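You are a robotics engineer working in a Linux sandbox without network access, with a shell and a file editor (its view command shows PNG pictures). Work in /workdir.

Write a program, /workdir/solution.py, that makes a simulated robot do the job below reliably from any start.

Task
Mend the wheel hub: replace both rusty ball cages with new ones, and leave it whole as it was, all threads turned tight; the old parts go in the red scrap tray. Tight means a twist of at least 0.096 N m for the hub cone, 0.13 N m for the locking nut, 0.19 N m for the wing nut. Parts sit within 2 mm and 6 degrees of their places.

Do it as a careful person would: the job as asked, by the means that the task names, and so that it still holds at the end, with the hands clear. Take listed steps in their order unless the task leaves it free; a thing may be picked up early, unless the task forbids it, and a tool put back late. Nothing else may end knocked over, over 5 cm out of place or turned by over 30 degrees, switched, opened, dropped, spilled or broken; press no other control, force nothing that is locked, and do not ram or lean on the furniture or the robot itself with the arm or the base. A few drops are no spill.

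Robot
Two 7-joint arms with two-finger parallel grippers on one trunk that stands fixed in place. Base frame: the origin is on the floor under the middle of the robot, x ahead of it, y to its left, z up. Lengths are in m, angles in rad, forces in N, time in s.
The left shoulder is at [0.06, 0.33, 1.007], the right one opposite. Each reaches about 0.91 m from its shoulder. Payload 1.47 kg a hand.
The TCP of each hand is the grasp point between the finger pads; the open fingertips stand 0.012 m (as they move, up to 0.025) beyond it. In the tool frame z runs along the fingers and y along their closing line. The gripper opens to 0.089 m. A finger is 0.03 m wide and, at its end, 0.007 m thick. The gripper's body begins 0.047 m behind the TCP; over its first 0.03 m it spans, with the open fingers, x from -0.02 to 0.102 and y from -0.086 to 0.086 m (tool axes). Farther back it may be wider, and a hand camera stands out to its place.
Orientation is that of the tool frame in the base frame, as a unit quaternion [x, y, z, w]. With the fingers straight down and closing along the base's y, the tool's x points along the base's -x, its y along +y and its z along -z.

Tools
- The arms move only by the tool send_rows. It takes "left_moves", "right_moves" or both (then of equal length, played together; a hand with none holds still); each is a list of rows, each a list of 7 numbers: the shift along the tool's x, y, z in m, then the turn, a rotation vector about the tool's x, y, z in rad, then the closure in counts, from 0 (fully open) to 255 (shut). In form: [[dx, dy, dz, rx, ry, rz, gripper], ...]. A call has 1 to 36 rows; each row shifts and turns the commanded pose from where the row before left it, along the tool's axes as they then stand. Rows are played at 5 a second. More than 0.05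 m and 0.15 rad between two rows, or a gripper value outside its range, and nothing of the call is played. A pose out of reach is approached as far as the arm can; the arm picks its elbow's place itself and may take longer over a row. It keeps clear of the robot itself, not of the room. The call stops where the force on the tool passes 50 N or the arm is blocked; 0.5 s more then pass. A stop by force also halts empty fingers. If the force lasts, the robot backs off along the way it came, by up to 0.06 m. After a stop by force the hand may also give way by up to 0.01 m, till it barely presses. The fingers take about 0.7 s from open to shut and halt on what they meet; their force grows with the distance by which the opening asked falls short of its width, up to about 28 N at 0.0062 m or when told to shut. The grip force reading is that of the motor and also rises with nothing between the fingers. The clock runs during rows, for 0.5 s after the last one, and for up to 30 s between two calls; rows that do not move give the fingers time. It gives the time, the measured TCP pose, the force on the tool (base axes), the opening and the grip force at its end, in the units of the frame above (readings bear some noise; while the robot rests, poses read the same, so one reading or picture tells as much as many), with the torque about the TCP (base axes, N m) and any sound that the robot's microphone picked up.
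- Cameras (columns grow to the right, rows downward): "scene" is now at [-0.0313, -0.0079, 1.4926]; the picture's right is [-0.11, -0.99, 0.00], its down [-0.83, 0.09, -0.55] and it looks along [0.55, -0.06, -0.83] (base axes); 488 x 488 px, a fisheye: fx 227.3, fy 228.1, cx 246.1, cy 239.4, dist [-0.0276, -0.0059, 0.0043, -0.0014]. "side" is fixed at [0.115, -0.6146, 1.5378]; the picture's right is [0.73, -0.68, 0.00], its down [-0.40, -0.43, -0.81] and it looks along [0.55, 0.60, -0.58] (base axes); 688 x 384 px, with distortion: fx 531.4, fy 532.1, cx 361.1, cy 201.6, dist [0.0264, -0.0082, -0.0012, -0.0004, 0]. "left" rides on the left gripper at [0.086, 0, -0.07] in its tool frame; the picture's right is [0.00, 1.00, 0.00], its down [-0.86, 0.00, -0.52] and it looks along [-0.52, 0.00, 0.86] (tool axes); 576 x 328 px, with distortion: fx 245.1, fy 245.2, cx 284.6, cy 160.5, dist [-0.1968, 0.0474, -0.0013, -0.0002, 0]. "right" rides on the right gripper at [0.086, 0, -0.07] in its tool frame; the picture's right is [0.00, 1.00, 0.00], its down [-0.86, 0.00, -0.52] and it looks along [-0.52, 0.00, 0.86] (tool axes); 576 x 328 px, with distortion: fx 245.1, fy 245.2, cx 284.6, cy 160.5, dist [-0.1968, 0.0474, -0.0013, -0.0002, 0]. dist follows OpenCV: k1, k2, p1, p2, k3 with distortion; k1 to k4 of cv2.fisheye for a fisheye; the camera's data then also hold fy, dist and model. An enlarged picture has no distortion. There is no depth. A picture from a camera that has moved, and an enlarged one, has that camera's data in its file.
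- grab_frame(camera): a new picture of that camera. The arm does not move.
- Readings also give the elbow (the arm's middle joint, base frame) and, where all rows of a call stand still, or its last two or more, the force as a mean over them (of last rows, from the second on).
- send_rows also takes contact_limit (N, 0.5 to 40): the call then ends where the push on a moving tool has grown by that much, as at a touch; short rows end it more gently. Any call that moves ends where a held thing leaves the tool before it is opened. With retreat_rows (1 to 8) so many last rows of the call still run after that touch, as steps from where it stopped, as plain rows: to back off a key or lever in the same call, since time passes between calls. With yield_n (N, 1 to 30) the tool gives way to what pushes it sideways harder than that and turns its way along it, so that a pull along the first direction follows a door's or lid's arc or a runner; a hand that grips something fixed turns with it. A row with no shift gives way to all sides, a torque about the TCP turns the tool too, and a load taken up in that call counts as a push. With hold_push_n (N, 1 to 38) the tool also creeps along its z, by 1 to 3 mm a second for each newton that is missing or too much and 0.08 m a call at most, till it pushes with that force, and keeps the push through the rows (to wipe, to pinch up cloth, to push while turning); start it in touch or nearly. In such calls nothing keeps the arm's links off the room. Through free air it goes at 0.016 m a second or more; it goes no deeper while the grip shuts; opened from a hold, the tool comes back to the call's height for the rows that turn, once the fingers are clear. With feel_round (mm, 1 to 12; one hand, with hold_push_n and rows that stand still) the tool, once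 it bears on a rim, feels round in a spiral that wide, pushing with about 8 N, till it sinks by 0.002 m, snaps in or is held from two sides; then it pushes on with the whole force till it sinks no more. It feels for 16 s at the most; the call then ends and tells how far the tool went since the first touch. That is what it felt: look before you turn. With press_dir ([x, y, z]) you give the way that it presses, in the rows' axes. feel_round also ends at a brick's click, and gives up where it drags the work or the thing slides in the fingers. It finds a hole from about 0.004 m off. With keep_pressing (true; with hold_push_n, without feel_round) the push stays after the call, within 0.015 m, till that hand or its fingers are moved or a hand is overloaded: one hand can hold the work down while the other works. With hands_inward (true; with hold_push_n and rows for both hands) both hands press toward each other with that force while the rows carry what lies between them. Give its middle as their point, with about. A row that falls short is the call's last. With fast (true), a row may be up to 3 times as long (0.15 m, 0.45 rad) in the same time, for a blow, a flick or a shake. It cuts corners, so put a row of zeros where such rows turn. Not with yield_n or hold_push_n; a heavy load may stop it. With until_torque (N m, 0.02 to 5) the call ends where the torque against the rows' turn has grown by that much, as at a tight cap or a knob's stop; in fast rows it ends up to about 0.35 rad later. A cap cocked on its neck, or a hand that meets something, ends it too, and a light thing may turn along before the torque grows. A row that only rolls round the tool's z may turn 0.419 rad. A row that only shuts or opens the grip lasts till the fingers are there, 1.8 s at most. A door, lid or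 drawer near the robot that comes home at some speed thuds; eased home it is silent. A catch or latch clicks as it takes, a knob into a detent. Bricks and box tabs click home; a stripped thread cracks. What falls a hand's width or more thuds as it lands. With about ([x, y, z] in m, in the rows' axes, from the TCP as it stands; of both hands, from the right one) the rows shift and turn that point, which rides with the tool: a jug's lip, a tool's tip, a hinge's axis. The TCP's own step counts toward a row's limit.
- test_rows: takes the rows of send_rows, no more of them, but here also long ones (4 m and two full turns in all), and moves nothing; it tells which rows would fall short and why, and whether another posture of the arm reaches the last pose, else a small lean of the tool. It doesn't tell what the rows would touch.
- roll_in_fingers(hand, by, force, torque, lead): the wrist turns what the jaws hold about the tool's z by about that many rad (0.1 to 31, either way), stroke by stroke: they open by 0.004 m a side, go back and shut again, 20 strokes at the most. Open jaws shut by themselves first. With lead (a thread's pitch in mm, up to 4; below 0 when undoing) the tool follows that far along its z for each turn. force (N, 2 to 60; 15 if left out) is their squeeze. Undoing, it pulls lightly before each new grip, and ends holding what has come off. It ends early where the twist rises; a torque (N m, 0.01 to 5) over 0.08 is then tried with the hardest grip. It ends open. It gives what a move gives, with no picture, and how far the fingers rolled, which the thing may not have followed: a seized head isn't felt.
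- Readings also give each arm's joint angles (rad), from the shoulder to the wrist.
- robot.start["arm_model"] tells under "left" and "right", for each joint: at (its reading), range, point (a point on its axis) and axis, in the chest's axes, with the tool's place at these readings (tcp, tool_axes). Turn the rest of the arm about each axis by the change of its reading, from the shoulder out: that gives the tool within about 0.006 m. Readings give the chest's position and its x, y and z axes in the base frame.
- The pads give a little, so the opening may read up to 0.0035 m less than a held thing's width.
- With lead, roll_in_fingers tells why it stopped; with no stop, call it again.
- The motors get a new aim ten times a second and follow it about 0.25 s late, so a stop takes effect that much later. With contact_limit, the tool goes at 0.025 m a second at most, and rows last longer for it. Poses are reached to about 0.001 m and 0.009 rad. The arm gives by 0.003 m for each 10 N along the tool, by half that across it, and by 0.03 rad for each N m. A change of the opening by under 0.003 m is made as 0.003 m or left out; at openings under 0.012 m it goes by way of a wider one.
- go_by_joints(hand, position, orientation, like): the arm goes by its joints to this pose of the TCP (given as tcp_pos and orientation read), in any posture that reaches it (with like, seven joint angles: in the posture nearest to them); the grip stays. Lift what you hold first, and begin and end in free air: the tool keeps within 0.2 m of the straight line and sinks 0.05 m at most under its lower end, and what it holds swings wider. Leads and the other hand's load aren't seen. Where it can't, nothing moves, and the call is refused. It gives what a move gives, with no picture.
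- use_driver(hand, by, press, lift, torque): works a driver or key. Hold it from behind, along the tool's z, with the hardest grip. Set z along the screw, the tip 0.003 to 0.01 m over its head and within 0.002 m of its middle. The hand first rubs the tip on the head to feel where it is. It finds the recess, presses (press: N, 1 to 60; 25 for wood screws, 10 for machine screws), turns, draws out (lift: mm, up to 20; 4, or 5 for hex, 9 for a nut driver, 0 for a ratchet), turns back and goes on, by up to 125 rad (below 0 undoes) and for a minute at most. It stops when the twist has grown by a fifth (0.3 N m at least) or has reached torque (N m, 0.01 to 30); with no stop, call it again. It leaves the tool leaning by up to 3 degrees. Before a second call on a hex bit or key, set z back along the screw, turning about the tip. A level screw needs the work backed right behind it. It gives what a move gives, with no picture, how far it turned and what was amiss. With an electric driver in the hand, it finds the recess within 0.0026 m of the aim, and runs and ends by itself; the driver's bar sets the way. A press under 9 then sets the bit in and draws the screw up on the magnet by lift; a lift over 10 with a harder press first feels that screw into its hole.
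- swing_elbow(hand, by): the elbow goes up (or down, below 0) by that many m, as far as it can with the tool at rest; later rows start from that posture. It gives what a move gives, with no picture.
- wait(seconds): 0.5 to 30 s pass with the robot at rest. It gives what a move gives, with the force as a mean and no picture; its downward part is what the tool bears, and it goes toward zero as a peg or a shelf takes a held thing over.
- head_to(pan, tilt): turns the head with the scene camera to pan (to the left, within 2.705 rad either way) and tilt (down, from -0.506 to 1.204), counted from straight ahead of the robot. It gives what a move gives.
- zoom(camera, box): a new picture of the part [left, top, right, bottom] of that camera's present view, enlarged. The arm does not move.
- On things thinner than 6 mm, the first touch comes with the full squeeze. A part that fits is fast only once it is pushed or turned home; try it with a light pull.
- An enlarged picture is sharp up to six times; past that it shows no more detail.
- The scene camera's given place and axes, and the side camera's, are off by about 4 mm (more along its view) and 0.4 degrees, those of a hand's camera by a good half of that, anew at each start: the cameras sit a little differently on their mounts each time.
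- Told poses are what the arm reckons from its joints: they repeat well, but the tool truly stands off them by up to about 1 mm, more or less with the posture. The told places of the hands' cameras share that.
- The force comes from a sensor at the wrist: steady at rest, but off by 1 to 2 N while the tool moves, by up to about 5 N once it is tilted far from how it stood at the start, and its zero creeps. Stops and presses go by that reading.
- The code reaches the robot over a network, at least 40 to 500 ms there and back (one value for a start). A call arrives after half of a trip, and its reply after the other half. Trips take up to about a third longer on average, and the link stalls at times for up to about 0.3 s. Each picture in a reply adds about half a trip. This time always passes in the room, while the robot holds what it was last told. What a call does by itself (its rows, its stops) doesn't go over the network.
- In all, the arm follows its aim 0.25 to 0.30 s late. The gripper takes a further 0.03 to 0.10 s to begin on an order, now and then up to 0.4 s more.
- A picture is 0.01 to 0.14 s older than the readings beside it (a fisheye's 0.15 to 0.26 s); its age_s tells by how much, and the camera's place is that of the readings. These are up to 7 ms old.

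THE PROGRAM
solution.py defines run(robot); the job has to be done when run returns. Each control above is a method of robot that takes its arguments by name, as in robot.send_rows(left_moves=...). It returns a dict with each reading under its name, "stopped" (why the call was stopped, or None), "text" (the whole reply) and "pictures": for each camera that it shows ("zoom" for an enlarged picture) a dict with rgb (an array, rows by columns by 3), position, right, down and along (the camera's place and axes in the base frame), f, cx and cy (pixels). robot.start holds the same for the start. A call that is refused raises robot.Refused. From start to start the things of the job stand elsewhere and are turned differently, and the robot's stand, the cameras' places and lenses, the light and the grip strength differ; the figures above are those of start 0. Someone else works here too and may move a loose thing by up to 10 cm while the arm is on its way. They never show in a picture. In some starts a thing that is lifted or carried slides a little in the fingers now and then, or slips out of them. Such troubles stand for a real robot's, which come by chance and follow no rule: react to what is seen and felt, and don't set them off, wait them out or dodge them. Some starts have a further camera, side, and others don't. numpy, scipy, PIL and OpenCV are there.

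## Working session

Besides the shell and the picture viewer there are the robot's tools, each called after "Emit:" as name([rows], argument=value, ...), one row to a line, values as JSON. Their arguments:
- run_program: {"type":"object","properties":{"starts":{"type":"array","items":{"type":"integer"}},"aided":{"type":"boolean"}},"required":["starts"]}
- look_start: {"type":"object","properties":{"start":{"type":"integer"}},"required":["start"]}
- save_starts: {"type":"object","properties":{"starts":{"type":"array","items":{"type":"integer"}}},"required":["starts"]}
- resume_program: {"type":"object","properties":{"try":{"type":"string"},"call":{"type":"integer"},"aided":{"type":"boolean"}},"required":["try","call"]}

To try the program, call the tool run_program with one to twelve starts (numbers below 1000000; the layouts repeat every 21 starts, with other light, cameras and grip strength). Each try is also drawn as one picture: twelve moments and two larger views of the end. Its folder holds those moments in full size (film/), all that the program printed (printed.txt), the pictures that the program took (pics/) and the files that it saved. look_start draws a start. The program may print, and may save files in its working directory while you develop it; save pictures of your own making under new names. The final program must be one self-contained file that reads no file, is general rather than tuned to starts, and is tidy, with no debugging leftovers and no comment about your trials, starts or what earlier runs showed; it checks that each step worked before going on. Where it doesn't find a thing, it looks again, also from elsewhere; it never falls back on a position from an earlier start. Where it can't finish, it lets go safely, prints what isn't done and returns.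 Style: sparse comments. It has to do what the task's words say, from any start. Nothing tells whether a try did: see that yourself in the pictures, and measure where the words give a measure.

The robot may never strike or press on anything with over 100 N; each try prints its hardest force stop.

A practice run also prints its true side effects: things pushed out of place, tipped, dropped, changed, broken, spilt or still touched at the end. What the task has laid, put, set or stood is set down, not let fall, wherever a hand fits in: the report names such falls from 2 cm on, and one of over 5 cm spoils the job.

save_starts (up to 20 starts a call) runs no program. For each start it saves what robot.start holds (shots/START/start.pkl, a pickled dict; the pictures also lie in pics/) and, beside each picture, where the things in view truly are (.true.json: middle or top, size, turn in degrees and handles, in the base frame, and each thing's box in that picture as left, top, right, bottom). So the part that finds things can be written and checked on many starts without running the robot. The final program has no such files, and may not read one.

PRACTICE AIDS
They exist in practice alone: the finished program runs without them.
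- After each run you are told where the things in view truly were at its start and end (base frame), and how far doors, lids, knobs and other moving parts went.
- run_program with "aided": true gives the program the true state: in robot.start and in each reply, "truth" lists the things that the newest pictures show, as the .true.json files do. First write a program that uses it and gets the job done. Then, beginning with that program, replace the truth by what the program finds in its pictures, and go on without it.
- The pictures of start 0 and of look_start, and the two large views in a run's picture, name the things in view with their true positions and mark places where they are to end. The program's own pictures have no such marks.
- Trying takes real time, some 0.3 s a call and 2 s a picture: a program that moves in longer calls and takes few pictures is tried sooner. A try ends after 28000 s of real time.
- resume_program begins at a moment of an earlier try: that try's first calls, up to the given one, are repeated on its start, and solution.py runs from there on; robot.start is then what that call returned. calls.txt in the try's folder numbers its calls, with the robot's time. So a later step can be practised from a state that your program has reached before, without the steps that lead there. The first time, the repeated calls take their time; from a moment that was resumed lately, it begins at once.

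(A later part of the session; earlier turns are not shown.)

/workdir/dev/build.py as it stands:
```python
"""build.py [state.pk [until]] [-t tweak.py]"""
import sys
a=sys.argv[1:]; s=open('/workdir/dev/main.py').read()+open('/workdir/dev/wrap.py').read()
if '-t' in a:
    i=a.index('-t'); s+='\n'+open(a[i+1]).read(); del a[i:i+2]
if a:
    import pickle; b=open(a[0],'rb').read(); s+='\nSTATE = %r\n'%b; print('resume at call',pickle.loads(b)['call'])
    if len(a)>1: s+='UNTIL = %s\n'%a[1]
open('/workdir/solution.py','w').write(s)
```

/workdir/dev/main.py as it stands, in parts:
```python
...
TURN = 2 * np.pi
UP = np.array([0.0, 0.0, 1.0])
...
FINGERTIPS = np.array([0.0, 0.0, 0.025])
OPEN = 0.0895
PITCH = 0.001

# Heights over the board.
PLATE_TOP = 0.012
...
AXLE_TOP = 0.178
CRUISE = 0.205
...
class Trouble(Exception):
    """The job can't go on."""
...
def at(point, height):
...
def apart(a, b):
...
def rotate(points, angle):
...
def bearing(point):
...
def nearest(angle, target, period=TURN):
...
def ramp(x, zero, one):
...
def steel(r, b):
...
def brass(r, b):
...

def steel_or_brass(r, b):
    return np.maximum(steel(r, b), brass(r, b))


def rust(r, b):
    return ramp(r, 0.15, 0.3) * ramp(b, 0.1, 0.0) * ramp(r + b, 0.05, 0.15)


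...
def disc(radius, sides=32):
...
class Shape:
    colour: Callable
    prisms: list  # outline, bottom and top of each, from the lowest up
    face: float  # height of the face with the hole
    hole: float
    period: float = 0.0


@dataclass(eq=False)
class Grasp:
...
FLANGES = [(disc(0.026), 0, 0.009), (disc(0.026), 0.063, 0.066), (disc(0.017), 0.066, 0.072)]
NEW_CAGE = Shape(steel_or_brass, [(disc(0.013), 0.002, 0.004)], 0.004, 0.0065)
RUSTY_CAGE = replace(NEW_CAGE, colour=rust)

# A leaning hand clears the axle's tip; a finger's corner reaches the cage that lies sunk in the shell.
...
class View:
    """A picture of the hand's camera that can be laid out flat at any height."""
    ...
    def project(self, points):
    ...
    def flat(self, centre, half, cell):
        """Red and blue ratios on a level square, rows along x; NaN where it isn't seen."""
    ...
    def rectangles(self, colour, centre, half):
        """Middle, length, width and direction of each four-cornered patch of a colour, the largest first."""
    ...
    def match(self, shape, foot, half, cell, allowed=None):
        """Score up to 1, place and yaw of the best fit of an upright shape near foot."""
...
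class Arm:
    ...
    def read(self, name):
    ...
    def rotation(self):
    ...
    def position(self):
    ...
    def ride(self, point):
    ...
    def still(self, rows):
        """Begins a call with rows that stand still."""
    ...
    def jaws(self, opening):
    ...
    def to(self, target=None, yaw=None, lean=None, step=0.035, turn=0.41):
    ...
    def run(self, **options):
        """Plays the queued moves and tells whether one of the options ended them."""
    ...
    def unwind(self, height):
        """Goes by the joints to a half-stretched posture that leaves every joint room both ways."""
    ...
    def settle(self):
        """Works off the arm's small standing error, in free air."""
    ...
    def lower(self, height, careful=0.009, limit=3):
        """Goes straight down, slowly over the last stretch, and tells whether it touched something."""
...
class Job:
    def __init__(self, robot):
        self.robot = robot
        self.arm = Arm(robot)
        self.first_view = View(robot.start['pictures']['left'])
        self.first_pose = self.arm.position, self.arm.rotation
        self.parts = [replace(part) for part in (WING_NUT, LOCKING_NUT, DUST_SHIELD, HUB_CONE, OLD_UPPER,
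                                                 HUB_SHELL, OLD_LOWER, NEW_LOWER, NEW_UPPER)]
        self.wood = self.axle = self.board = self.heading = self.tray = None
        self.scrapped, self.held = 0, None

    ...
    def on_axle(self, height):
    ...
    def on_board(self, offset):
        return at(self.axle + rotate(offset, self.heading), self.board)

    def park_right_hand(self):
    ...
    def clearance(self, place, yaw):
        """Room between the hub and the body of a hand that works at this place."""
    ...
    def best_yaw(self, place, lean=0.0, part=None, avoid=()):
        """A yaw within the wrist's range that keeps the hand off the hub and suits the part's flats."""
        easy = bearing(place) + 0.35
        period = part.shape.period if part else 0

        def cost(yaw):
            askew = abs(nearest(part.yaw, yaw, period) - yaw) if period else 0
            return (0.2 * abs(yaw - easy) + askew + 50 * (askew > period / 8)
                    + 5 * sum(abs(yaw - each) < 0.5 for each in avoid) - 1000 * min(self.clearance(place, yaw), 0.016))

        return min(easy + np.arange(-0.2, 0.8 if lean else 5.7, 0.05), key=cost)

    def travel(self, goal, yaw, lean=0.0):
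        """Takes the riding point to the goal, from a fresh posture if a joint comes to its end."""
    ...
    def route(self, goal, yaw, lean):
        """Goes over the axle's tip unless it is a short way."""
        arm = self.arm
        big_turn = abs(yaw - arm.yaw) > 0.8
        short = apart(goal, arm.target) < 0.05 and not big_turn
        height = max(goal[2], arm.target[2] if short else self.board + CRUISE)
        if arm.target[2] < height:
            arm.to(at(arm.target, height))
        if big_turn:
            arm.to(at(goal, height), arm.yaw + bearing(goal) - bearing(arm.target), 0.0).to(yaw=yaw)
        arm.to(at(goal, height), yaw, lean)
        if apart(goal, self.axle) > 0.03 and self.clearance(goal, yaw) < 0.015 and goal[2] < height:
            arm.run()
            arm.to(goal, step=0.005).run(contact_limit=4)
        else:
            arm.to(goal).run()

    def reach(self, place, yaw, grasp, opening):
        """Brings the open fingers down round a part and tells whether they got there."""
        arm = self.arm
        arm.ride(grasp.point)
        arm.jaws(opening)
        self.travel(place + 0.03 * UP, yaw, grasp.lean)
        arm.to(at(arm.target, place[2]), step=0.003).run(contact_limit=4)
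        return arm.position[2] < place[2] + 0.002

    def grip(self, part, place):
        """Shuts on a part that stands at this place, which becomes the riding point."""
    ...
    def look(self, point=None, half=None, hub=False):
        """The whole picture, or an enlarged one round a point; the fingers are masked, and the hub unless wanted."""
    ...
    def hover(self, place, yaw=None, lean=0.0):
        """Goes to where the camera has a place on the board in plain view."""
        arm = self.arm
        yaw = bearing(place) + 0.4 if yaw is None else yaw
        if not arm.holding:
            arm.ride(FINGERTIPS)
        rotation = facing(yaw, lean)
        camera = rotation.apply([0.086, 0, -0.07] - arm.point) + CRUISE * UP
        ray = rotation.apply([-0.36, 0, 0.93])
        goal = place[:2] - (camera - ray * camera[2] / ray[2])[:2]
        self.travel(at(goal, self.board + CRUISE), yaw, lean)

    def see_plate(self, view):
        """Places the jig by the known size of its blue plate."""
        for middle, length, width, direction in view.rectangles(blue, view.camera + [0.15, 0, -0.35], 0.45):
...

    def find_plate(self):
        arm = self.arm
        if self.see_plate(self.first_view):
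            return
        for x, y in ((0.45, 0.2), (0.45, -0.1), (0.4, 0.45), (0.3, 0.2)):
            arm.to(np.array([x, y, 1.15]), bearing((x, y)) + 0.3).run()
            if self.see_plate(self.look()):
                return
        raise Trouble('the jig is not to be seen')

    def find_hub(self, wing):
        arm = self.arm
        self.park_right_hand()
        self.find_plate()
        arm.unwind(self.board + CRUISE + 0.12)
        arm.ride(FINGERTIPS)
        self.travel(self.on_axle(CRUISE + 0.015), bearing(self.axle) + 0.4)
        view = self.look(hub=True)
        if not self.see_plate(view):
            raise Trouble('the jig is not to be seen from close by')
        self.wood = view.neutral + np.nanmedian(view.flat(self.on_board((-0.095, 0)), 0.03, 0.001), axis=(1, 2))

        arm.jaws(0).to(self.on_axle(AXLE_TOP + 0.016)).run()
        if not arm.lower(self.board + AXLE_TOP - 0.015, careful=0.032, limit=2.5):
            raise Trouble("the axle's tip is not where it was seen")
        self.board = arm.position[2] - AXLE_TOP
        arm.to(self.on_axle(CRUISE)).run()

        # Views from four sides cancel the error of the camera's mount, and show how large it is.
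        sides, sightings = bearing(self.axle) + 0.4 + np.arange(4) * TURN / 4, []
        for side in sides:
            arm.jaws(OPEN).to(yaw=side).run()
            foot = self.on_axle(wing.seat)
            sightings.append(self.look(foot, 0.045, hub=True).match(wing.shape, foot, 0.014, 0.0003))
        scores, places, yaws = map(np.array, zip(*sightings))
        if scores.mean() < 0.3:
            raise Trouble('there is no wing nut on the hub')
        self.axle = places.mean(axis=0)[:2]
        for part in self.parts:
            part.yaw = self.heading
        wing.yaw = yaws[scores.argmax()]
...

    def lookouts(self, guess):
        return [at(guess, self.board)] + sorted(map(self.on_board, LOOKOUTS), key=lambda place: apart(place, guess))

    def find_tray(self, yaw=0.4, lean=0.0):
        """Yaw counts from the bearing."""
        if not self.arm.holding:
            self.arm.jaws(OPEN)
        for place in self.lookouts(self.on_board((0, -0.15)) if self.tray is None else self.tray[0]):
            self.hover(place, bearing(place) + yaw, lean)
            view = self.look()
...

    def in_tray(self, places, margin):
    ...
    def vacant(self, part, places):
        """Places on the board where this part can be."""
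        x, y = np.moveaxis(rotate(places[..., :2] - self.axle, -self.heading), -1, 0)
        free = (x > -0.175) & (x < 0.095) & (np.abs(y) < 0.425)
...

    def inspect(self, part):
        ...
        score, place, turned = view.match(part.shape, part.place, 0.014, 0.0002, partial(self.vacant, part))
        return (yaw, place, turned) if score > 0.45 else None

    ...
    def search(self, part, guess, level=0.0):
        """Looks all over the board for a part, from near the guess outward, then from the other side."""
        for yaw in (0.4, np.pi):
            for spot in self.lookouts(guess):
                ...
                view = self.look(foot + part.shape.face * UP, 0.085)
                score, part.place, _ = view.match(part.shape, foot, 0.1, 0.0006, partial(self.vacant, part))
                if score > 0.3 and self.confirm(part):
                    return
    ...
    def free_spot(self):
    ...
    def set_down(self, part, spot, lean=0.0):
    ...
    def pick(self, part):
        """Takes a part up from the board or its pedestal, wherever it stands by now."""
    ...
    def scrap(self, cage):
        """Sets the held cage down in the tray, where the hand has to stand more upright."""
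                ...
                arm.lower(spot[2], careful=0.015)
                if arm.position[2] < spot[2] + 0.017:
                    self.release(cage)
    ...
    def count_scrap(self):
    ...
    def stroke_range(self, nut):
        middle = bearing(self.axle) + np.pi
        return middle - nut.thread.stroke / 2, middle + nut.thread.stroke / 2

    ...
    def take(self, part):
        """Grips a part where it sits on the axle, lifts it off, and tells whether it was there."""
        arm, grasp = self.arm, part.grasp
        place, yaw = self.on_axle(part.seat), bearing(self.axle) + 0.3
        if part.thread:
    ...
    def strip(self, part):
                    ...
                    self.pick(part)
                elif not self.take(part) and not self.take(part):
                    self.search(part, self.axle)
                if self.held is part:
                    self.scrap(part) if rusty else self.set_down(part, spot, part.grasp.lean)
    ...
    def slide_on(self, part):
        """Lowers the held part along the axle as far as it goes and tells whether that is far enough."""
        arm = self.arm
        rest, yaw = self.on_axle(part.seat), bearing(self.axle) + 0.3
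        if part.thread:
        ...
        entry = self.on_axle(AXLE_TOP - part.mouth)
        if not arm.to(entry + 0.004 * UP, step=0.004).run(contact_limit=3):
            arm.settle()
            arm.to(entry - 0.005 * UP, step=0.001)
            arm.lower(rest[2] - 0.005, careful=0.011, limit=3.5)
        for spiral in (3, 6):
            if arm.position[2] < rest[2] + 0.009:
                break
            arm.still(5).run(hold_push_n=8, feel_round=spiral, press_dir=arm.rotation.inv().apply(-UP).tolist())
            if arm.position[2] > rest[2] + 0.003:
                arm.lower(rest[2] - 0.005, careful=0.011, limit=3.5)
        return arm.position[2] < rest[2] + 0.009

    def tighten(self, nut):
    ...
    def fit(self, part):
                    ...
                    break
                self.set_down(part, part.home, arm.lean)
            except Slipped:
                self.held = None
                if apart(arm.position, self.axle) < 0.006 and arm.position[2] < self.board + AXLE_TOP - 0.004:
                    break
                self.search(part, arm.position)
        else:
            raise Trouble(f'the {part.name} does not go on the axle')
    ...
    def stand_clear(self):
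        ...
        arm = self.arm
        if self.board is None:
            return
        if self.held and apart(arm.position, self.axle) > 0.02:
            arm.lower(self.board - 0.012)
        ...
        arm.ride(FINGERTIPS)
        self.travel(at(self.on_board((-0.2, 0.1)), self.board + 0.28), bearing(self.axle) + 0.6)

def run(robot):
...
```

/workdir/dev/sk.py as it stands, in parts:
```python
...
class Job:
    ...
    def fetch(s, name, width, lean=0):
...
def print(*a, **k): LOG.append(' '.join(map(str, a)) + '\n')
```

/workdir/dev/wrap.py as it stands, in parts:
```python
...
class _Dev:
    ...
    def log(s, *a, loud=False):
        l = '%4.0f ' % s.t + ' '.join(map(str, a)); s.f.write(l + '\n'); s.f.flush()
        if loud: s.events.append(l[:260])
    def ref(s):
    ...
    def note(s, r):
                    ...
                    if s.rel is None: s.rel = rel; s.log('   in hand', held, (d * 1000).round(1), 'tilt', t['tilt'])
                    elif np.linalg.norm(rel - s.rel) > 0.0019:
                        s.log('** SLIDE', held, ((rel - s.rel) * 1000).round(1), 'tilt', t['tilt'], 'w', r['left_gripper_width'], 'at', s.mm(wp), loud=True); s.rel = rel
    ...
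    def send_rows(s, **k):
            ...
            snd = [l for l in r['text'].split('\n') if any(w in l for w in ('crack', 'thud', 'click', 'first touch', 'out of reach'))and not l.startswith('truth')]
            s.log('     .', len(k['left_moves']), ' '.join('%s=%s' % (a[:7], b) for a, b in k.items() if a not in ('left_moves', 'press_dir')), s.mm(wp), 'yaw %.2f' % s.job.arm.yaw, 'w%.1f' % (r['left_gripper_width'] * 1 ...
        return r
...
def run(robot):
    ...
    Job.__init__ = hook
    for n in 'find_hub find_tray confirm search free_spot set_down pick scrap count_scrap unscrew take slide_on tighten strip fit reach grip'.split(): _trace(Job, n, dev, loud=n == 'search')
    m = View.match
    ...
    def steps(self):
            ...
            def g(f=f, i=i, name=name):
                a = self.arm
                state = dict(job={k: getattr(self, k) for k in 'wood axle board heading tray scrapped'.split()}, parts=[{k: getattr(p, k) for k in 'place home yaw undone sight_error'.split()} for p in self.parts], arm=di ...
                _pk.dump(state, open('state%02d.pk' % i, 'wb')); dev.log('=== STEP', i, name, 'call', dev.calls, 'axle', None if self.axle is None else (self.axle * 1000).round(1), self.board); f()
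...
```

View /tmp/v/m.png

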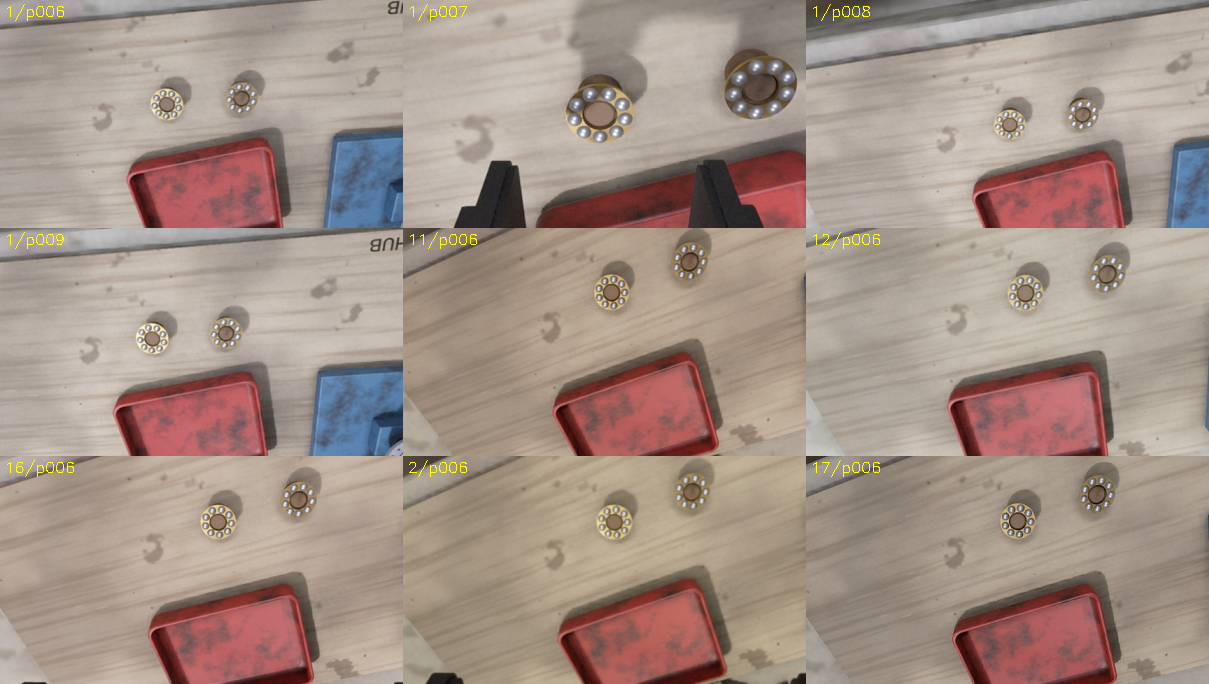

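```bash
cd /workdir && cat > dev/t3.py <<'EOF'
import sys,glob,pickle; sys.path.insert(0,'dev')
from main import *
import main
def balls(r0,rb,z): return [(disc(rb,10)+c, z-0.001, z) for c in disc(r0,10)]
def pale(r,b): return ramp(b-r,0.0,0.2)*ramp(r,-0.3,-0.2)
cands={'old':NEW_CAGE,
 'b1':Shape(steel,balls(0.0098,0.0022,0.0055),0.0055,0.001,TURN/10),
 'b2':Shape(pale,balls(0.0098,0.0022,0.0055),0.0055,0.001,TURN/10),
 'b3':Shape(pale,balls(0.0098,0.0018,0.0055),0.0055,0.001,TURN/10),
 'b4':Shape(pale,balls(0.0093,0.002,0.0055),0.0055,0.001,TURN/10),
 'b5':Shape(pale,balls(0.0103,0.002,0.0055),0.0055,0.001,TURN/10)}
res={k:dict(wide=[],close=[],false=[],err=[]) for k in cands}
for d in sorted(glob.glob('runs/026_*')):
    for f in sorted(glob.glob(d+'/p*.pkl'))[6:]:
        p=pickle.load(open(f,'rb'))
        if p['wood'] is None: continue
        v=View(p,p['wood']); high=p['tcp'][2]>0.95
        C=[np.array(t['centre']) for t in p['truth'] if t['name']=='new ball cage' and t['centre'][2]<0.78]
        c0=v.camera+np.array(p['along'])*(0.771-v.camera[2])/p['along'][2]
        for k,sh in cands.items():
            for c in C:
                u=v.project(c)
                if not(40<u[0]<536 and 30<u[1]<298): continue
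                if not high and apart(c,c0)>0.02: continue
                s,pl,_=v.match(sh,at(c,0.771),0.008,0.0006 if high else 0.0002)
                res[k]['wide' if high else 'close'].append(s)
                if not high: res[k]['err'].append((pl-c)[:2]*1000)
            if high and int(f[-7:-4])<20:
                s,pl,_=v.match(sh,at(c0,0.771),0.1,0.0006,lambda P:np.all([apart(P,c)>0.02 for c in C]+[apart(P,p['axle'])>0.11],axis=0)); res[k]['false'].append(s)
for k,r in res.items(): print(k,'wide',np.percentile(r['wide'],[0,10,50]).round(2),'close',np.percentile(r['close'],[0,50]).round(2),'false',np.percentile(r['false'],[50,90,100]).round(2),len(r['wide']),len(r['close']),len(r['false']))
print(np.round(np.array(res['b2']['err'])-res['old']['err'],1).tolist())
EOF
python dev/t3.py
```

```text
old wide [0.   0.01 0.32] close [0.55 0.6 ] false [0.06 0.35 0.37] 61 24 48
b1 wide [0.   0.   0.16] close [0.39 0.45] false [0.06 0.17 0.2 ] 61 24 48
b2 wide [0.   0.03 0.35] close [0.51 0.54] false [0.12 0.17 0.19] 61 24 48
b3 wide [0.   0.04 0.4 ] close [0.53 0.56] false [0.13 0.17 0.17] 61 24 48
b4 wide [0.   0.03 0.35] close [0.44 0.49] false [0.12 0.2  0.25] 61 24 48
b5 wide [0.   0.03 0.36] close [0.54 0.56] false [0.13 0.16 0.17] 61 24 48
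[[-0.2, -1.2], [0.0, -1.2], [-0.2, -1.0], [0.0, -1.2], [-0.6, -1.0], [0.6, 0.2], [0.8, 0.4], [-0.6, -1.0], [-0.4, -1.2], [-0.4, -1.2], [-0.4, -1.2], [1.0, 0.2], [-0.6, -1.2], [-0.6, -1.2], [-0.2, -1.0], [-0.4, -1.0], [-0.2, 0.8], [-0.4, -1.0], [-0.4, -1.0], [-0.6, -1.0], [-0.8, -1.0], [0.6, 0.4], [-0.6, -1.2], [0.6, 0.4]]
```

```bash
cd /workdir && cat > dev/t3.py <<'EOF'
import sys,glob,pickle; sys.path.insert(0,'dev')
from main import *
def balls(r0,rb,z): return [(disc(rb,10)+c, z, z) for c in disc(r0,10)]
def pale(a,c): return lambda r,b: ramp(b-r,a,c)*ramp(r,-0.3,-0.2)
cands={'old':NEW_CAGE}
for a,c in ((0,0.2),(0,0.12),(0.03,0.13),(-0.05,0.1)):
  for rb in (0.0017,): cands[a,c,rb]=Shape(pale(a,c),balls(0.0101,rb,0.0045),0.0045,0.001,TURN/10)
res={k:dict(wide=[],close=[],false=[],err=[]) for k in cands}
for d in sorted(glob.glob('runs/026_*')):
    S=pickle.load(open(d+'/state10.pk','rb')); se=np.mean([S['parts'][i]['sight_error'] for i in (1,2,3)],0)
    n=0
    for l in open(d+'/log.txt'):
        if 'STEP 3 ' in l: break
        if 'picture' in l: n=int(l.split()[2])
    off=None
    for f in sorted(glob.glob(d+'/p*.pkl'))[6:]:
        p=pickle.load(open(f,'rb')); i=int(f[-7:-4])
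        v=View(p,p['wood']); high=p['tcp'][2]>0.95
        C=[np.array(t['centre']) for t in p['truth'] if t['name']=='new ball cage' and t['centre'][2]<0.78]
        c0=v.camera+np.array(p['along'])*(0.771-v.camera[2])/p['along'][2]
        a=Rot.from_quat(p['quat']).apply([0,1,0]); yaw=np.arctan2(-a[0],a[1])
        for k,sh in cands.items():
            for c in C:
                u=v.project(c)
                if not(40<u[0]<536 and 30<u[1]<298) or high and i>n: continue
                if not high and apart(c,c0)>0.02: continue
                s,pl,_=v.match(sh,at(c,p['board']+0.012),0.008,0.0006 if high else 0.0002)
                res[k]['wide' if high else 'close'].append(s)
                if not high and i>n: res[k]['err'].append((rotate((pl-c)[:2],-yaw)-se)*1000)
            if high and i<20:
                s,pl,_=v.match(sh,at(c0,0.771),0.1,0.0006,lambda P:np.all([apart(P,c)>0.02 for c in C]+[apart(P,p['axle'])>0.11],axis=0)); res[k]['false'].append(s)
for k,r in res.items(): print(k,'wide',np.percentile(r['wide'],[0,10,50]).round(2),'close',np.percentile(r['close'],[0,50]).round(2),'false',np.percentile(r['false'],[50,90,100]).round(2),len(r['wide']),len(r['close']),len(r['false']),np.mean(r['err'],0).round(1),np.std(r['err'],0).round(1))
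EOF
python dev/t3.py
```

```text
old wide [0.25 0.27 0.34] close [0.54 0.59] false [0.06 0.35 0.37] 35 24 48 [-0.1 -0.1] [0.5 0.9]
(0, 0.2, 0.0017) wide [0.36 0.38 0.43] close [0.52 0.53] false [0.13 0.17 0.18] 35 24 48 [ 0.6 -0.8] [0.5 1.3]
(0, 0.12, 0.0017) wide [0.42 0.45 0.49] close [0.52 0.54] false [0.15 0.19 0.2 ] 35 24 48 [ 0.6 -0.8] [0.5 1.3]
(0.03, 0.13, 0.0017) wide [0.41 0.43 0.47] close [0.52 0.54] false [0.15 0.18 0.19] 35 24 48 [ 0.6 -0.9] [0.5 1.3]
(-0.05, 0.1, 0.0017) wide [0.45 0.46 0.49] close [0.47 0.52] false [0.14 0.2  0.21] 35 24 48 [ 0.2 -0.2] [0.4 1.7]
```

```bash
cd /workdir && for s in 1 5; do grep -B4 -A4 'MOVED hub cone' runs/020_start$s/log.txt | cut -c1-170 | head -14; echo; done; grep -h MOVED runs/020_*/log.txt | cut -c1-140; awk '/STEP 13/,/tighten/' runs/026_start1/log.txt | cut -c1-150 | head -16
```

```text
 481 above 1        [ -0.1  -1.4 205.4] w25.9 F [0.7, -0.4, 0.0] Tz 0.0  | new ba [  1   0 183] y-90 t0; new ba [ 0  0 54] y-72 t0
 488 seated -0.2    [  0.6  -1.9 152.4] w25.9 F [0.3, -0.2, 1.0] Tz -0.01 far along as the tool got | new ba [  1  -1 130] y-90 t0; new ba [ 0  0 54] y-72 t0
 490 upper new      [ -0.6  -1.6 219.4] w40.0 F [0.3, -0.1, -0.3] Tz -0.01  | new ba [  0   0 126] y-90 t0; new ba [ 0  0 54] y-72 t0
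 493 fetch          [-36.7 200.1  77.9] w30.7 F [0.5, 0.0, 0.2] Tz 0.0  | hub co [-35 201   6] y-67 t0
 495 ** MOVED hub cone [0.615 0.451 0.766] -> [0.678 0.497 0.766] 35.0 0 tcp [0.614 0.451 0.793]
 501 grip           [-35.7 200.1  33.3] w0.0 F [0.4, -0.3, 0.1] Tz 0.0  | hub co [ 28 247   6] y35 t0
 502 ** LOST hub cone [0.615 0.45  0.814] 0.0 None []
 502 lost           [-35.2 200.   53.7] w0.0 F [0.6, -0.4, 0.2] Tz -0.01  | hub co [ 28 247   6] y35 t0
 505 lost           [-35.1 199.8  53.4] w0.0 F [0.5, -0.3, 0.1] Tz -0.01  | hub co [ 28 247   6] y35 t0

 441 grip new       [-105.1 -149.8   36. ] w26.0 F [0.0, 0.3, 0.1] Tz 0.02  | new ba [-105 -151   15] y-90 t0; new ba [ 0  0 55] y-78 t0
 446 above 0        [  0.2   0.3 204.5] w26.0 F [0.1, 0.0, 0.2] Tz 0.01  | new ba [  1   0 184] y-90 t0; new ba [ 0  0 55] y-78 t0
 452 seated -0.3    [  0.1   0.6 151.7] w26.0 F [-0.1, 0.0, 0.8] Tz 0.02 far along as the tool got | new ba [  0   0 131] y-90 t0; new ba [ 0  0 55] y-78 t0
 454 upper new      [ -0.3   0.8 220. ] w40.0 F [-0.1, 0.1, -0.2] Tz 0.01  | new ba [  0   0 127] y-90 t0; new ba [ 0  0 55] y-78 t0
 457 ** MOVED hub cone [0.565 0.299 0.766] -> [0.585 0.292 0.766] -67.0 0 tcp [0.566 0.3   0.838]
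 457 fetch          [-34.3 200.   79.4] w30.8 F [-0.1, 0.0, 0.2] Tz 0.01  | hub co [ 17 180   7] y-67 t0
 458 ** MOVED hub cone [0.585 0.292 0.766] -> [0.617 0.28  0.766] -67.0 0 tcp [0.617 0.282 0.837]
 463 grip           [ 17.4 181.6  34.1] w17.2 F [0.2, 0.2, -0.1] Tz 0.01  | hub co [ 17 180   7] y-67 t0
 470 ** SLIDE hub cone [-0.4  0.1  2.4] tilt 1 w 16.8 tcp [0.6   0.1   0.984]
 477 above 3        [  0.4  -0.1 215.3] w16.8 F [0.0, 0.3, -0.1] Tz 0.01  | hub co [  0   0 185] y-143 t0
 483 seated -0.2    [  0.3   0.2 167.9] w16.8 F [0.3, 0.5, 0.4] Tz 0.02 far along as the tool got | hub co [  0   0 138] y-143 t0

 495 ** MOVED hub cone [0.615 0.451 0.766] -> [0.678 0.497 0.766] 35.0 0 tcp [0.614 0.451 0.793]
 392 ** MOVED axle jig [0.7   0.1   0.848] -> [0.679 0.059 0.848] -61.0 0 tcp [ 0.706 -0.108  0.87 ]
 512 ** MOVED hub cone [0.698 0.099 0.895] -> [0.706 0.103 0.794] -70.0 20 tcp [0.699 0.099 0.921]
 403 ** MOVED axle jig [0.65  0.05  0.848] -> [0.631 0.01  0.848] -65.0 0 tcp [ 0.656 -0.157  0.872]
 712 ** MOVED locking nut [0.65  0.05  0.911] -> [0.648 0.057 0.806] 153.0 0 tcp [0.649 0.048 0.934]
 856 ** MOVED hub shell [0.696 0.108 0.785] -> [0.714 0.113 0.784] -41.0 90 tcp [0.65  0.048 0.943]
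 856 ** MOVED dust shield [0.649 0.05  0.796] -> [0.679 0.064 0.796] -106.0 0 tcp [0.65  0.048 0.943]
 856 ** MOVED locking nut [0.648 0.057 0.806] -> [0.691 0.077 0.806] 139.0 11 tcp [0.65  0.048 0.943]
 856 ** MOVED wing nut [0.65  0.05  0.927] -> [0.688 0.002 0.785] 77.0 90 tcp [0.65  0.048 0.943]
 856 ** MOVED axle jig [0.631 0.01  0.848] -> [0.636 0.02  0.848] -73.0 0 tcp [0.65  0.048 0.943]
1013 ** MOVED hub cone [0.65  0.052 0.791] -> [0.679 0.066 0.791] -104.0 0 tcp [0.449 0.049 1.011]
 457 ** MOVED hub cone [0.565 0.299 0.766] -> [0.585 0.292 0.766] -67.0 0 tcp [0.566 0.3   0.838]
 458 ** MOVED hub cone [0.585 0.292 0.766] -> [0.617 0.28  0.766] -67.0 0 tcp [0.617 0.282 0.837]
 376 ** MOVED axle jig [0.7   0.15  0.848] -> [0.689 0.122 0.848] -76.0 0 tcp [ 0.705 -0.038  0.965]
 349 ** MOVED axle jig [0.65  0.15  0.848] -> [0.624 0.108 0.848] -53.0 0 tcp [ 0.655 -0.058  0.871]
 463 ** MOVED hub cone [0.649 0.15  0.895] -> [0.664 0.14  0.785] -18.0 0 tcp [0.65  0.149 0.922]
 547 === STEP 13 fit the hub cone call 246 axle [649.4 248.4] 0.7582002499895004
 547 > fit hub cone
 547 > pick hub cone
 547 > confirm hub cone
 551      . 14  [-36.0 200.5 55.1] yaw 0.56 w49.6 F [0.5, -0.5, 0.6] Tz -0.01 q [-0.1  0.5 -0.1  1.8  0.1  0.9 -2.8] ez 1.25 
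 551    picture 41 zoom
 551    match 0.85 [-34.0 202.2 0.0] yaw 0.4
 551 < confirm hub cone True place [-35.6 200.0 0.0] undone 3.20 err [2.5 1. ] true [('[-35.4 202.6 7.8]', 62.0, 0)]
 551 > reach 
 553      . 3  [-36.7 199.7 29.9] yaw 0.41 w30.4 F [0.6, -0.4, 0.2] Tz -0.01 q [-0.1  0.5 -0.1  1.8  0.1  0.8 -3. ] ez 1.24 
 555      . 10 contact=4 [-35.9 199.7 0.0] yaw 0.41 w30.4 F [0.6, -0.4, -0.1] Tz -0.01 q [-0.1  0.5 -0.1  1.8  0.1  0.8 -3. ] ez 1.23 
 555 < reach  True 
 555 > grip hub cone
 556      . 1  [-35.7 199.7 -0.0] yaw 0.41 w16.8 F [0.6, -0.3, 0.0] Tz 0.0 q [-0.1  0.5 -0.1  1.8  0.1  0.8 -3. ] ez 1.23 
 556 < grip hub cone True place [-35.6 200.0 0.0] undone 3.20 err [2.5 1. ] true [('[-34.4 201.6 7.8]', 54.0, 1)]
 558    in hand hub cone [1.  2.  5.8] tilt 1
```

```bash
cd /workdir && cat > dev/t4.py <<'EOF'
import sys,glob,pickle,re; sys.path.insert(0,'dev')
from main import *
for d in sorted(glob.glob('runs/020_*')):
    fs=sorted(glob.glob(d+'/p*cal*.pkl')); out=[]
    p=pickle.load(open(sorted(glob.glob(d+'/p*start.pkl'))[0],'rb')); h=[np.array(t['centre']) for t in p['truth'] if t['name']=='hub shell'][0]
    for f in fs:
        p=pickle.load(open(f,'rb')); v=View(p)
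        for m,l,w,a in v.rectangles(blue,at(h,0.771),0.15):
            out.append([*(m-h)[:2]*1000,l*1000,w*1000,np.degrees(nearest(a,np.pi/2,np.pi))]); break
    out=np.array(out); hub=[l for l in open(d+'/log.txt') if l.startswith('hub')][0].split(']')[0]
    print(d[9:],len(out),out.mean(0).round(1),out[:,2:].T.round(0).tolist(),hub)
EOF
python dev/t4.py;  python dev/pk.py 4 0.5 runs/020_start{1,7}/p*cal*.pkl
```

```text
start1 4 [ -0.   -1.2 138.9 119.2  90. ] [[140.0, 138.0, 139.0, 138.0], [120.0, 119.0, 119.0, 119.0], [90.0, 90.0, 90.0, 90.0]] hub [-0.14 -1.37
start10 4 [  1.3   1.4 138.4 119.1  90. ] [[139.0, 138.0, 140.0, 137.0], [120.0, 119.0, 119.0, 119.0], [90.0, 90.0, 90.0, 90.0]] hub [0.47 0.49
start2 4 [  1.6  -0.4 141.  120.9  90. ] [[142.0, 140.0, 141.0, 140.0], [122.0, 120.0, 120.0, 120.0], [90.0, 90.0, 90.0, 90.0]] hub [ 0.58 -0.61
start3 4 [ -0.4   0.2 136.7 117.   90. ] [[138.0, 136.0, 137.0, 136.0], [118.0, 116.0, 117.0, 116.0], [90.0, 90.0, 90.0, 90.0]] hub [-0.38  0.2 
start4 4 [ -0.4   1.4 139.5 120.1  90. ] [[140.0, 140.0, 140.0, 138.0], [121.0, 120.0, 120.0, 119.0], [90.0, 90.0, 90.0, 90.0]] hub [-0.19  0.73
start5 4 [  0.6   0.9 138.7 119.1  90. ] [[140.0, 138.0, 140.0, 137.0], [120.0, 119.0, 119.0, 118.0], [90.0, 90.0, 90.0, 90.0]] hub [0.19 0.39
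start6 4 [ 1.000e-01 -2.000e-01  1.412e+02  1.210e+02  9.010e+01] [[142.0, 141.0, 142.0, 140.0], [122.0, 120.0, 121.0, 121.0], [90.0, 90.0, 90.0, 90.0]] hub [-0.03 -0.26
start7 4 [  0.2   0.3 140.6 120.5  90. ] [[142.0, 140.0, 142.0, 140.0], [122.0, 120.0, 120.0, 120.0], [90.0, 90.0, 90.0, 90.0]] hub [-0.17 -0.34
start8 4 [1.000e-01 1.000e-01 1.411e+02 1.212e+02 8.990e+01] [[142.0, 141.0, 142.0, 140.0], [122.0, 121.0, 121.0, 120.0], [90.0, 90.0, 90.0, 90.0]] hub [ 0.   -0.31
start9 4 [ -0.5   0.3 138.5 118.6  90.1] [[139.0, 138.0, 140.0, 138.0], [120.0, 118.0, 119.0, 118.0], [90.0, 90.0, 90.0, 90.0]] hub [-0.15 -0.01
```

View /tmp/v/m.png

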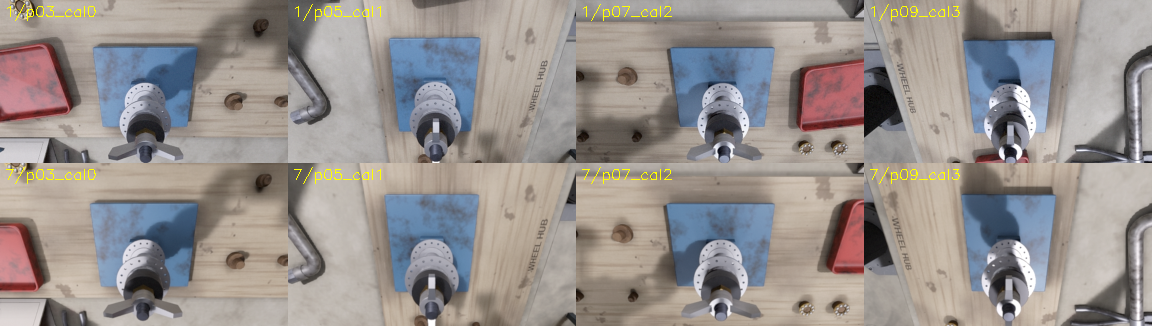

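```bash
cd /workdir && python - <<'EOF'
p='dev/main.py'; s=open(p).read()
def rep(a,b,n=1):
    global s
    assert s.count(a)==n,(a,s.count(a)); s=s.replace(a,b)
rep("PITCH = 0.001\n","PITCH = 0.001\nEASY = 0.5  # the wrist turns from about this yaw, counted from the arm's bearing, to nearly a full turn\n")
rep("""def steel_or_brass(r, b):
    return np.maximum(steel(r, b), brass(r, b))
""","""def steel_or_brass(r, b):
    return np.maximum(steel(r, b), brass(r, b))


def pale(r, b):
    return ramp(b - r, 0.0, 0.12) * ramp(r, -0.3, -0.2)
""")
rep("""    period: float = 0.0

""","""    period: float = 0.0
    from_afar: Optional['Shape'] = None

""")
rep("""NEW_CAGE = Shape(steel_or_brass, [(disc(0.013), 0.002, 0.004)], 0.004, 0.0065)
RUSTY_CAGE = replace(NEW_CAGE, colour=rust)
""","""BALLS = Shape(pale, [(disc(0.0017) + ball, 0.0045, 0.0045) for ball in disc(0.0101, 10)], 0.0045, 0.001, TURN / 10)
RUSTY_CAGE = Shape(rust, [(disc(0.013), 0.002, 0.004)], 0.004, 0.0065)
NEW_CAGE = replace(RUSTY_CAGE, colour=steel_or_brass, from_afar=BALLS)
""")
rep("""        self.wood = self.axle = self.board = self.heading = self.tray = None
""","""        self.wood = self.board = self.origin = self.heading = self.axle = self.jig_yaw = self.tray = None
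""")
rep("""        return at(self.axle + rotate(offset, self.heading), self.board)
""","""        return at(self.origin + rotate(offset, self.heading), self.board)
""")
rep("rotate(places[..., :2] - self.axle, -self.heading)","rotate(places[..., :2] - self.origin, -self.heading)")
rep("""        easy = bearing(place) + 0.35
""","""        easy = max(bearing(place), bearing(self.axle)) + EASY
""")
rep("""        return min(easy + np.arange(-0.2, 0.8 if lean else 5.7, 0.05), key=cost)""",
"""        return min(bearing(place) + EASY + np.arange(-0.15, 0.8 if lean else 5.6, 0.05), key=cost)""")
rep("""        if apart(goal, self.axle) > 0.03 and self.clearance(goal, yaw) < 0.015 and goal[2] < height:""",
"""        if self.clearance(goal, yaw) < 0.015 and goal[2] < height:""")
rep("yaw = bearing(place) + 0.4 if yaw is None else yaw","yaw = bearing(place) + EASY if yaw is None else yaw")
a=s.index("    def see_plate(self, view):"); b=s.index("    def lookouts(self, guess):")
s=s[:a]+'''    def find_plate(self):
        """Places the jig and the board roughly, by the known size of the jig's blue plate."""
        view = self.first_view
        for x, y in ((0.45, 0.2), (0.45, -0.1), (0.4, 0.45), (0.3, 0.2), (0.45, 0.2)):
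            for middle, length, width, _ in view.rectangles(blue, view.camera + [0.15, 0, -0.35], 0.45):
                scale = 0.26 / (length + width)
                if 0.6 < scale < 1.7 and width > 0.75 * length:
                    top = view.camera + (middle - view.camera) * scale
                    self.axle, self.board = top[:2], top[2] - PLATE_TOP
                    return
            self.arm.to(np.array([x, y, 1.15]), bearing((x, y)) + EASY).run()
            view = self.look()
        raise Trouble('the jig is not to be seen')

    def see_plate(self, side):
        """Middle and direction of the plate, seen from over the axle."""
        self.arm.ride(FINGERTIPS)
        self.arm.jaws(OPEN)
        self.travel(self.on_axle(CRUISE), side)
        view = self.look(hub=True)
        for middle, length, width, direction in view.rectangles(blue, self.on_axle(PLATE_TOP), 0.2):
            if abs(length - 0.14) < 0.02 and abs(width - 0.12) < 0.02:
                return middle[:2], nearest(direction - np.pi / 2, self.jig_yaw or 0, np.pi), view
        raise Trouble('the jig is not to be seen from close by')

    def four_sides(self):
        """Views from these yaws cancel the error of the camera's mount."""
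        return bearing(self.axle) + EASY + np.arange(4) * TURN / 4

    def find_hub(self, wing):
        arm = self.arm
        self.park_right_hand()
        self.find_plate()
        arm.unwind(self.board + CRUISE + 0.12)
        self.axle, self.jig_yaw, view = self.see_plate(bearing(self.axle) + EASY)
        self.origin, self.heading = self.axle, self.jig_yaw
        self.wood = view.neutral + np.nanmedian(view.flat(self.on_board((-0.095, 0)), 0.03, 0.001), axis=(1, 2))

        arm.jaws(0).to(self.on_axle(CRUISE)).run()
        if not arm.lower(self.board + AXLE_TOP - 0.025, careful=0.05, limit=2.5):
            raise Trouble("the axle's tip is not where it was seen")
        self.board = arm.position[2] - AXLE_TOP
        arm.to(self.on_axle(CRUISE)).run()

        sides, sightings = self.four_sides(), []
        for side in sides:
            arm.jaws(OPEN).to(yaw=side).run()
            foot = self.on_axle(wing.seat)
            sightings.append(self.look(foot, 0.045, hub=True).match(wing.shape, foot, 0.014, 0.0003))
        scores, places, yaws = map(np.array, zip(*sightings))
        if scores.mean() < 0.3:
            raise Trouble('there is no wing nut on the hub')
        self.axle = self.origin = places.mean(axis=0)[:2]
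        for part in self.parts:
            part.yaw = self.heading
        wing.yaw = yaws[scores.argmax()]
        wing.sight_error = np.mean([rotate(place[:2] - self.axle, -side) for place, side in zip(places, sides)], axis=0)

    def follow_jig(self):
        """Takes up the jig's new place if it has been moved."""
        middle, _, _ = self.see_plate(bearing(self.axle) + EASY)
        if apart(middle, self.axle) > 0.008:
            self.axle = middle
            middles, yaws, _ = zip(*map(self.see_plate, self.four_sides()))
            for part in self.parts:
                if part.place is None:
                    part.yaw += np.mean(yaws) - self.jig_yaw
            self.axle, self.jig_yaw = np.mean(middles, axis=0), np.mean(yaws)

'''+s[b:]
rep("def find_tray(self, yaw=0.4, lean=0.0):","def find_tray(self, yaw=EASY, lean=0.0):")
rep("return (yaw, place, turned) if score > 0.45 else None","return (yaw, place, turned) if score > 0.4 else None")
rep("for yaw in (0.4, np.pi):","for yaw in (EASY, np.pi):")
rep("""                score, part.place, _ = view.match(part.shape, foot, 0.1, 0.0006, partial(self.vacant, part))
                if score > 0.3 and""","""                shape = part.shape.from_afar or part.shape
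                score, part.place, _ = view.match(shape, foot, 0.1, 0.0006, partial(self.vacant, part))
                if score > 0.27 and""")
rep("""                if arm.position[2] < spot[2] + 0.017:""","""                if arm.position[2] < spot[2] + 0.017 and self.in_tray(arm.position, -0.008):""")
rep("middle = bearing(self.axle) + np.pi\n","middle = bearing(self.axle) + np.pi + EASY / 2\n")
rep("place, yaw = self.on_axle(part.seat), bearing(self.axle) + 0.3","place, yaw = self.on_axle(part.seat), bearing(self.axle) + EASY")
rep("rest, yaw = self.on_axle(part.seat), bearing(self.axle) + 0.3","rest, yaw = self.on_axle(part.seat), bearing(self.axle) + EASY")
rep("""            arm.ride(grasp.point)
            arm.jaws(0.03)
            self.travel(self.on_axle(CRUISE), bearing(self.axle) + np.pi, grasp.lean)
            arm.to(place + 0.005 * UP).run()
            arm.settle()
            arm.lower(place[2] - 0.003, limit=2)
""","""            arm.ride(grasp.point)
            arm.jaws(0.03)
            self.travel(place + 0.005 * UP, bearing(self.axle) + np.pi, grasp.lean)
            arm.settle()
            arm.lower(place[2] - 0.003, limit=2)
""")
rep("""                elif not self.take(part) and not self.take(part):
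                    self.search(part, self.axle)
""","""                elif not self.take(part):
                    self.follow_jig()
                    if not self.take(part):
                        self.search(part, self.axle)
""")
rep("""        if not arm.to(entry + 0.004 * UP, step=0.004).run(contact_limit=3):
            arm.settle()
            arm.to(entry - 0.005 * UP, step=0.001)
            arm.lower(rest[2] - 0.005, careful=0.011, limit=3.5)
        for spiral in (3, 6):
            if arm.position[2] < rest[2] + 0.009:
                break
            arm.still(5).run(hold_push_n=8, feel_round=spiral, press_dir=arm.rotation.inv().apply(-UP).tolist())
            if arm.position[2] > rest[2] + 0.003:
                arm.lower(rest[2] - 0.005, careful=0.011, limit=3.5)
        return arm.position[2] < rest[2] + 0.009
""","""        borne = arm.to(entry + 0.004 * UP, step=0.004).run(contact_limit=3)
        if not borne:
            arm.settle()
            arm.to(entry - 0.005 * UP, step=0.001)
            borne = arm.lower(rest[2] - 0.012, careful=0.018, limit=3.5)
        for spiral in (3, 6):
            if arm.position[2] < rest[2] + 0.009:
                break
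            arm.still(5).run(hold_push_n=8, feel_round=spiral, press_dir=arm.rotation.inv().apply(-UP).tolist())
            if arm.position[2] > rest[2] + 0.003:
                borne = arm.lower(rest[2] - 0.012, careful=0.018, limit=3.5)
        return borne and abs(arm.position[2] - rest[2]) < 0.009 and apart(arm.position, self.axle) < 0.006
""")
rep("""                self.set_down(part, part.home, arm.lean)
            except""","""                self.set_down(part, part.home, arm.lean)
                self.follow_jig()
            except""")
rep("""        if self.board is None:
            return
        if self.held""","""        if self.origin is None:
            return
        if self.held""")
rep("self.board + 0.28), bearing(self.axle) + 0.6)","self.board + 0.28), bearing(self.axle) + 2 * EASY)")
open(p,'w').write(s)
p='dev/wrap.py'; s=open(p).read()
rep("'wood axle board heading tray scrapped'","'wood axle board heading tray scrapped origin jig_yaw'")
rep("for n in 'find_hub ","for n in 'follow_jig find_hub ")
rep("loud=n == 'search')","loud=n in ('search', 'follow_jig'))")
rep("elif np.linalg.norm(rel - s.rel) > 0.0019:","elif abs(R.apply(rel - s.rel)[2]) > 0.0016 or np.linalg.norm(rel - s.rel) > 0.0035:")
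rep("loud=bool(snd) or 'feel_round' in k)","loud=any('first touch' not in l for l in snd) or k.get('feel_round') == 6)")
rep("s.events.append(l[:260])","s.events.append(l[:200])")
open(p,'w').write(s)
EOF
grep -n "def take" -A28 dev/main.py; grep -n "def strip" -A30 dev/main.py
```

```text
838:    def take(self, part):
839-        """Grips a part where it sits on the axle, lifts it off, and tells whether it was there."""
840-        arm, grasp = self.arm, part.grasp
841-        place, yaw = self.on_axle(part.seat), bearing(self.axle) + EASY
842-        if part.thread:
843-            period = part.shape.period
844-            place, yaw = self.nut_place(part), nearest(part.yaw, self.stroke_range(part)[0] + period / 2 - 0.3, period)
845-        if grasp is FROM_CUP:
846-            arm.ride(grasp.point)
847-            arm.jaws(0.03)
848-            self.travel(place + 0.005 * UP, bearing(self.axle) + np.pi, grasp.lean)
849-            arm.settle()
850-            arm.lower(place[2] - 0.003, limit=2)
851-        elif self.reach(place, yaw, grasp, part.width + 0.013):
852-            arm.settle()
853-        if arm.position[2] > place[2] + 0.002 or not self.grip(part, place):
854-            self.release(part)
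855-            return False
856-        if part.thread:
857-            self.unscrew(part)
858-            part.yaw = arm.yaw
859-        self.lift_off(part)
860-        return True
861-
862-    def strip(self, part):
863-        """Takes a part off the axle: a rusty cage goes in the tray, any other onto the board."""
864-        arm, rusty = self.arm, part.shape is RUSTY_CAGE
865-        spot = None if rusty else self.free_spot()
866-        for _ in range(5):
862:    def strip(self, part):
863-        """Takes a part off the axle: a rusty cage goes in the tray, any other onto the board."""
864-        arm, rusty = self.arm, part.shape is RUSTY_CAGE
865-        spot = None if rusty else self.free_spot()
866-        for _ in range(5):
867-            try:
868-                if part.place is not None:
869-                    self.pick(part)
870-                elif not self.take(part):
871-                    self.follow_jig()
872-                    if not self.take(part):
873-                        self.search(part, self.axle)
874-                if self.held is part:
875-                    self.scrap(part) if rusty else self.set_down(part, spot, part.grasp.lean)
876-            except Slipped:
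877-                self.held = None
878-                if apart(arm.position, self.axle) < 0.02:
879-                    continue
880-                if not rusty:
881-                    self.search(part, arm.position)
882-            if not rusty:
883-                return
884-            last_seen = arm.position
885-            if self.count_scrap() > self.scrapped:
886-                self.scrapped += 1
887-                return
888-            if part.place is None:
889-                self.search(part, last_seen)
890-        raise Trouble(f'the {part.name} keeps getting away')
891-
892-    def slide_on(self, part):
```

```bash
cd /workdir && python - <<'EOF'
p='dev/main.py'; s=open(p).read()
def rep(a,b,n=1):
    global s
    assert s.count(a)==n,(a,s.count(a)); s=s.replace(a,b)
a=s.index("    def strip(self, part):"); b=s.index("    def slide_on(self, part):")
s=s[:a]+'''    def fetch(self, part):
        """Gets hold of a part: where it is known to stand, else on the axle, else wherever it has got to."""
        if part.place is None:
            if self.take(part):
                return
            self.follow_jig()
            if self.take(part):
                return
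            self.search(part, self.axle)
        self.pick(part)

    def strip(self, part):
        """Takes a part off the axle: a rusty cage goes in the tray, any other onto the board."""
        arm, rusty = self.arm, part.shape is RUSTY_CAGE
        spot = None if rusty else self.free_spot()
        for _ in range(5):
            try:
                self.fetch(part)
                if not rusty:
                    return self.set_down(part, spot, arm.lean)
                self.scrap(part)
            except Slipped:
                self.held = None
                if apart(arm.position, self.axle) < 0.02:
                    continue
            last_seen = arm.position
            if rusty and self.count_scrap() > self.scrapped:
                self.scrapped += 1
                return
            self.search(part, last_seen)
        raise Trouble(f'the {part.name} keeps getting away')

'''+s[b:]
rep("""                self.pick(part)
                if arm.lean == part.grasp.lean and""","""                self.fetch(part)
                if arm.lean == part.grasp.lean and""")
rep("""                if apart(arm.position, self.axle) < 0.006 and arm.position[2] < self.board + AXLE_TOP - 0.004:
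                    break
                self.search(part, arm.position)
""","""                if apart(arm.position, self.axle) > 0.02:
                    self.search(part, arm.position)
                elif arm.position[2] < self.board + AXLE_TOP - 0.004:
                    break
""")
rep("""        if not arm.holding:
            arm.ride(FINGERTIPS)
""","""        if not arm.holding:
            arm.ride(FINGERTIPS)
            arm.jaws(OPEN)
""")
rep("""        if not self.arm.holding:
            self.arm.jaws(OPEN)
""","")
rep("""                self.arm.jaws(OPEN)
                self.hover(""","""                self.hover(""",2)
open(p,'w').write(s)
EOF
python dev/build.py; python -c "import ast;ast.parse(open('solution.py').read())"; python -m pyflakes dev/main.py 2>&1 | head
```

```text
python3.13: No module named pyflakes
```

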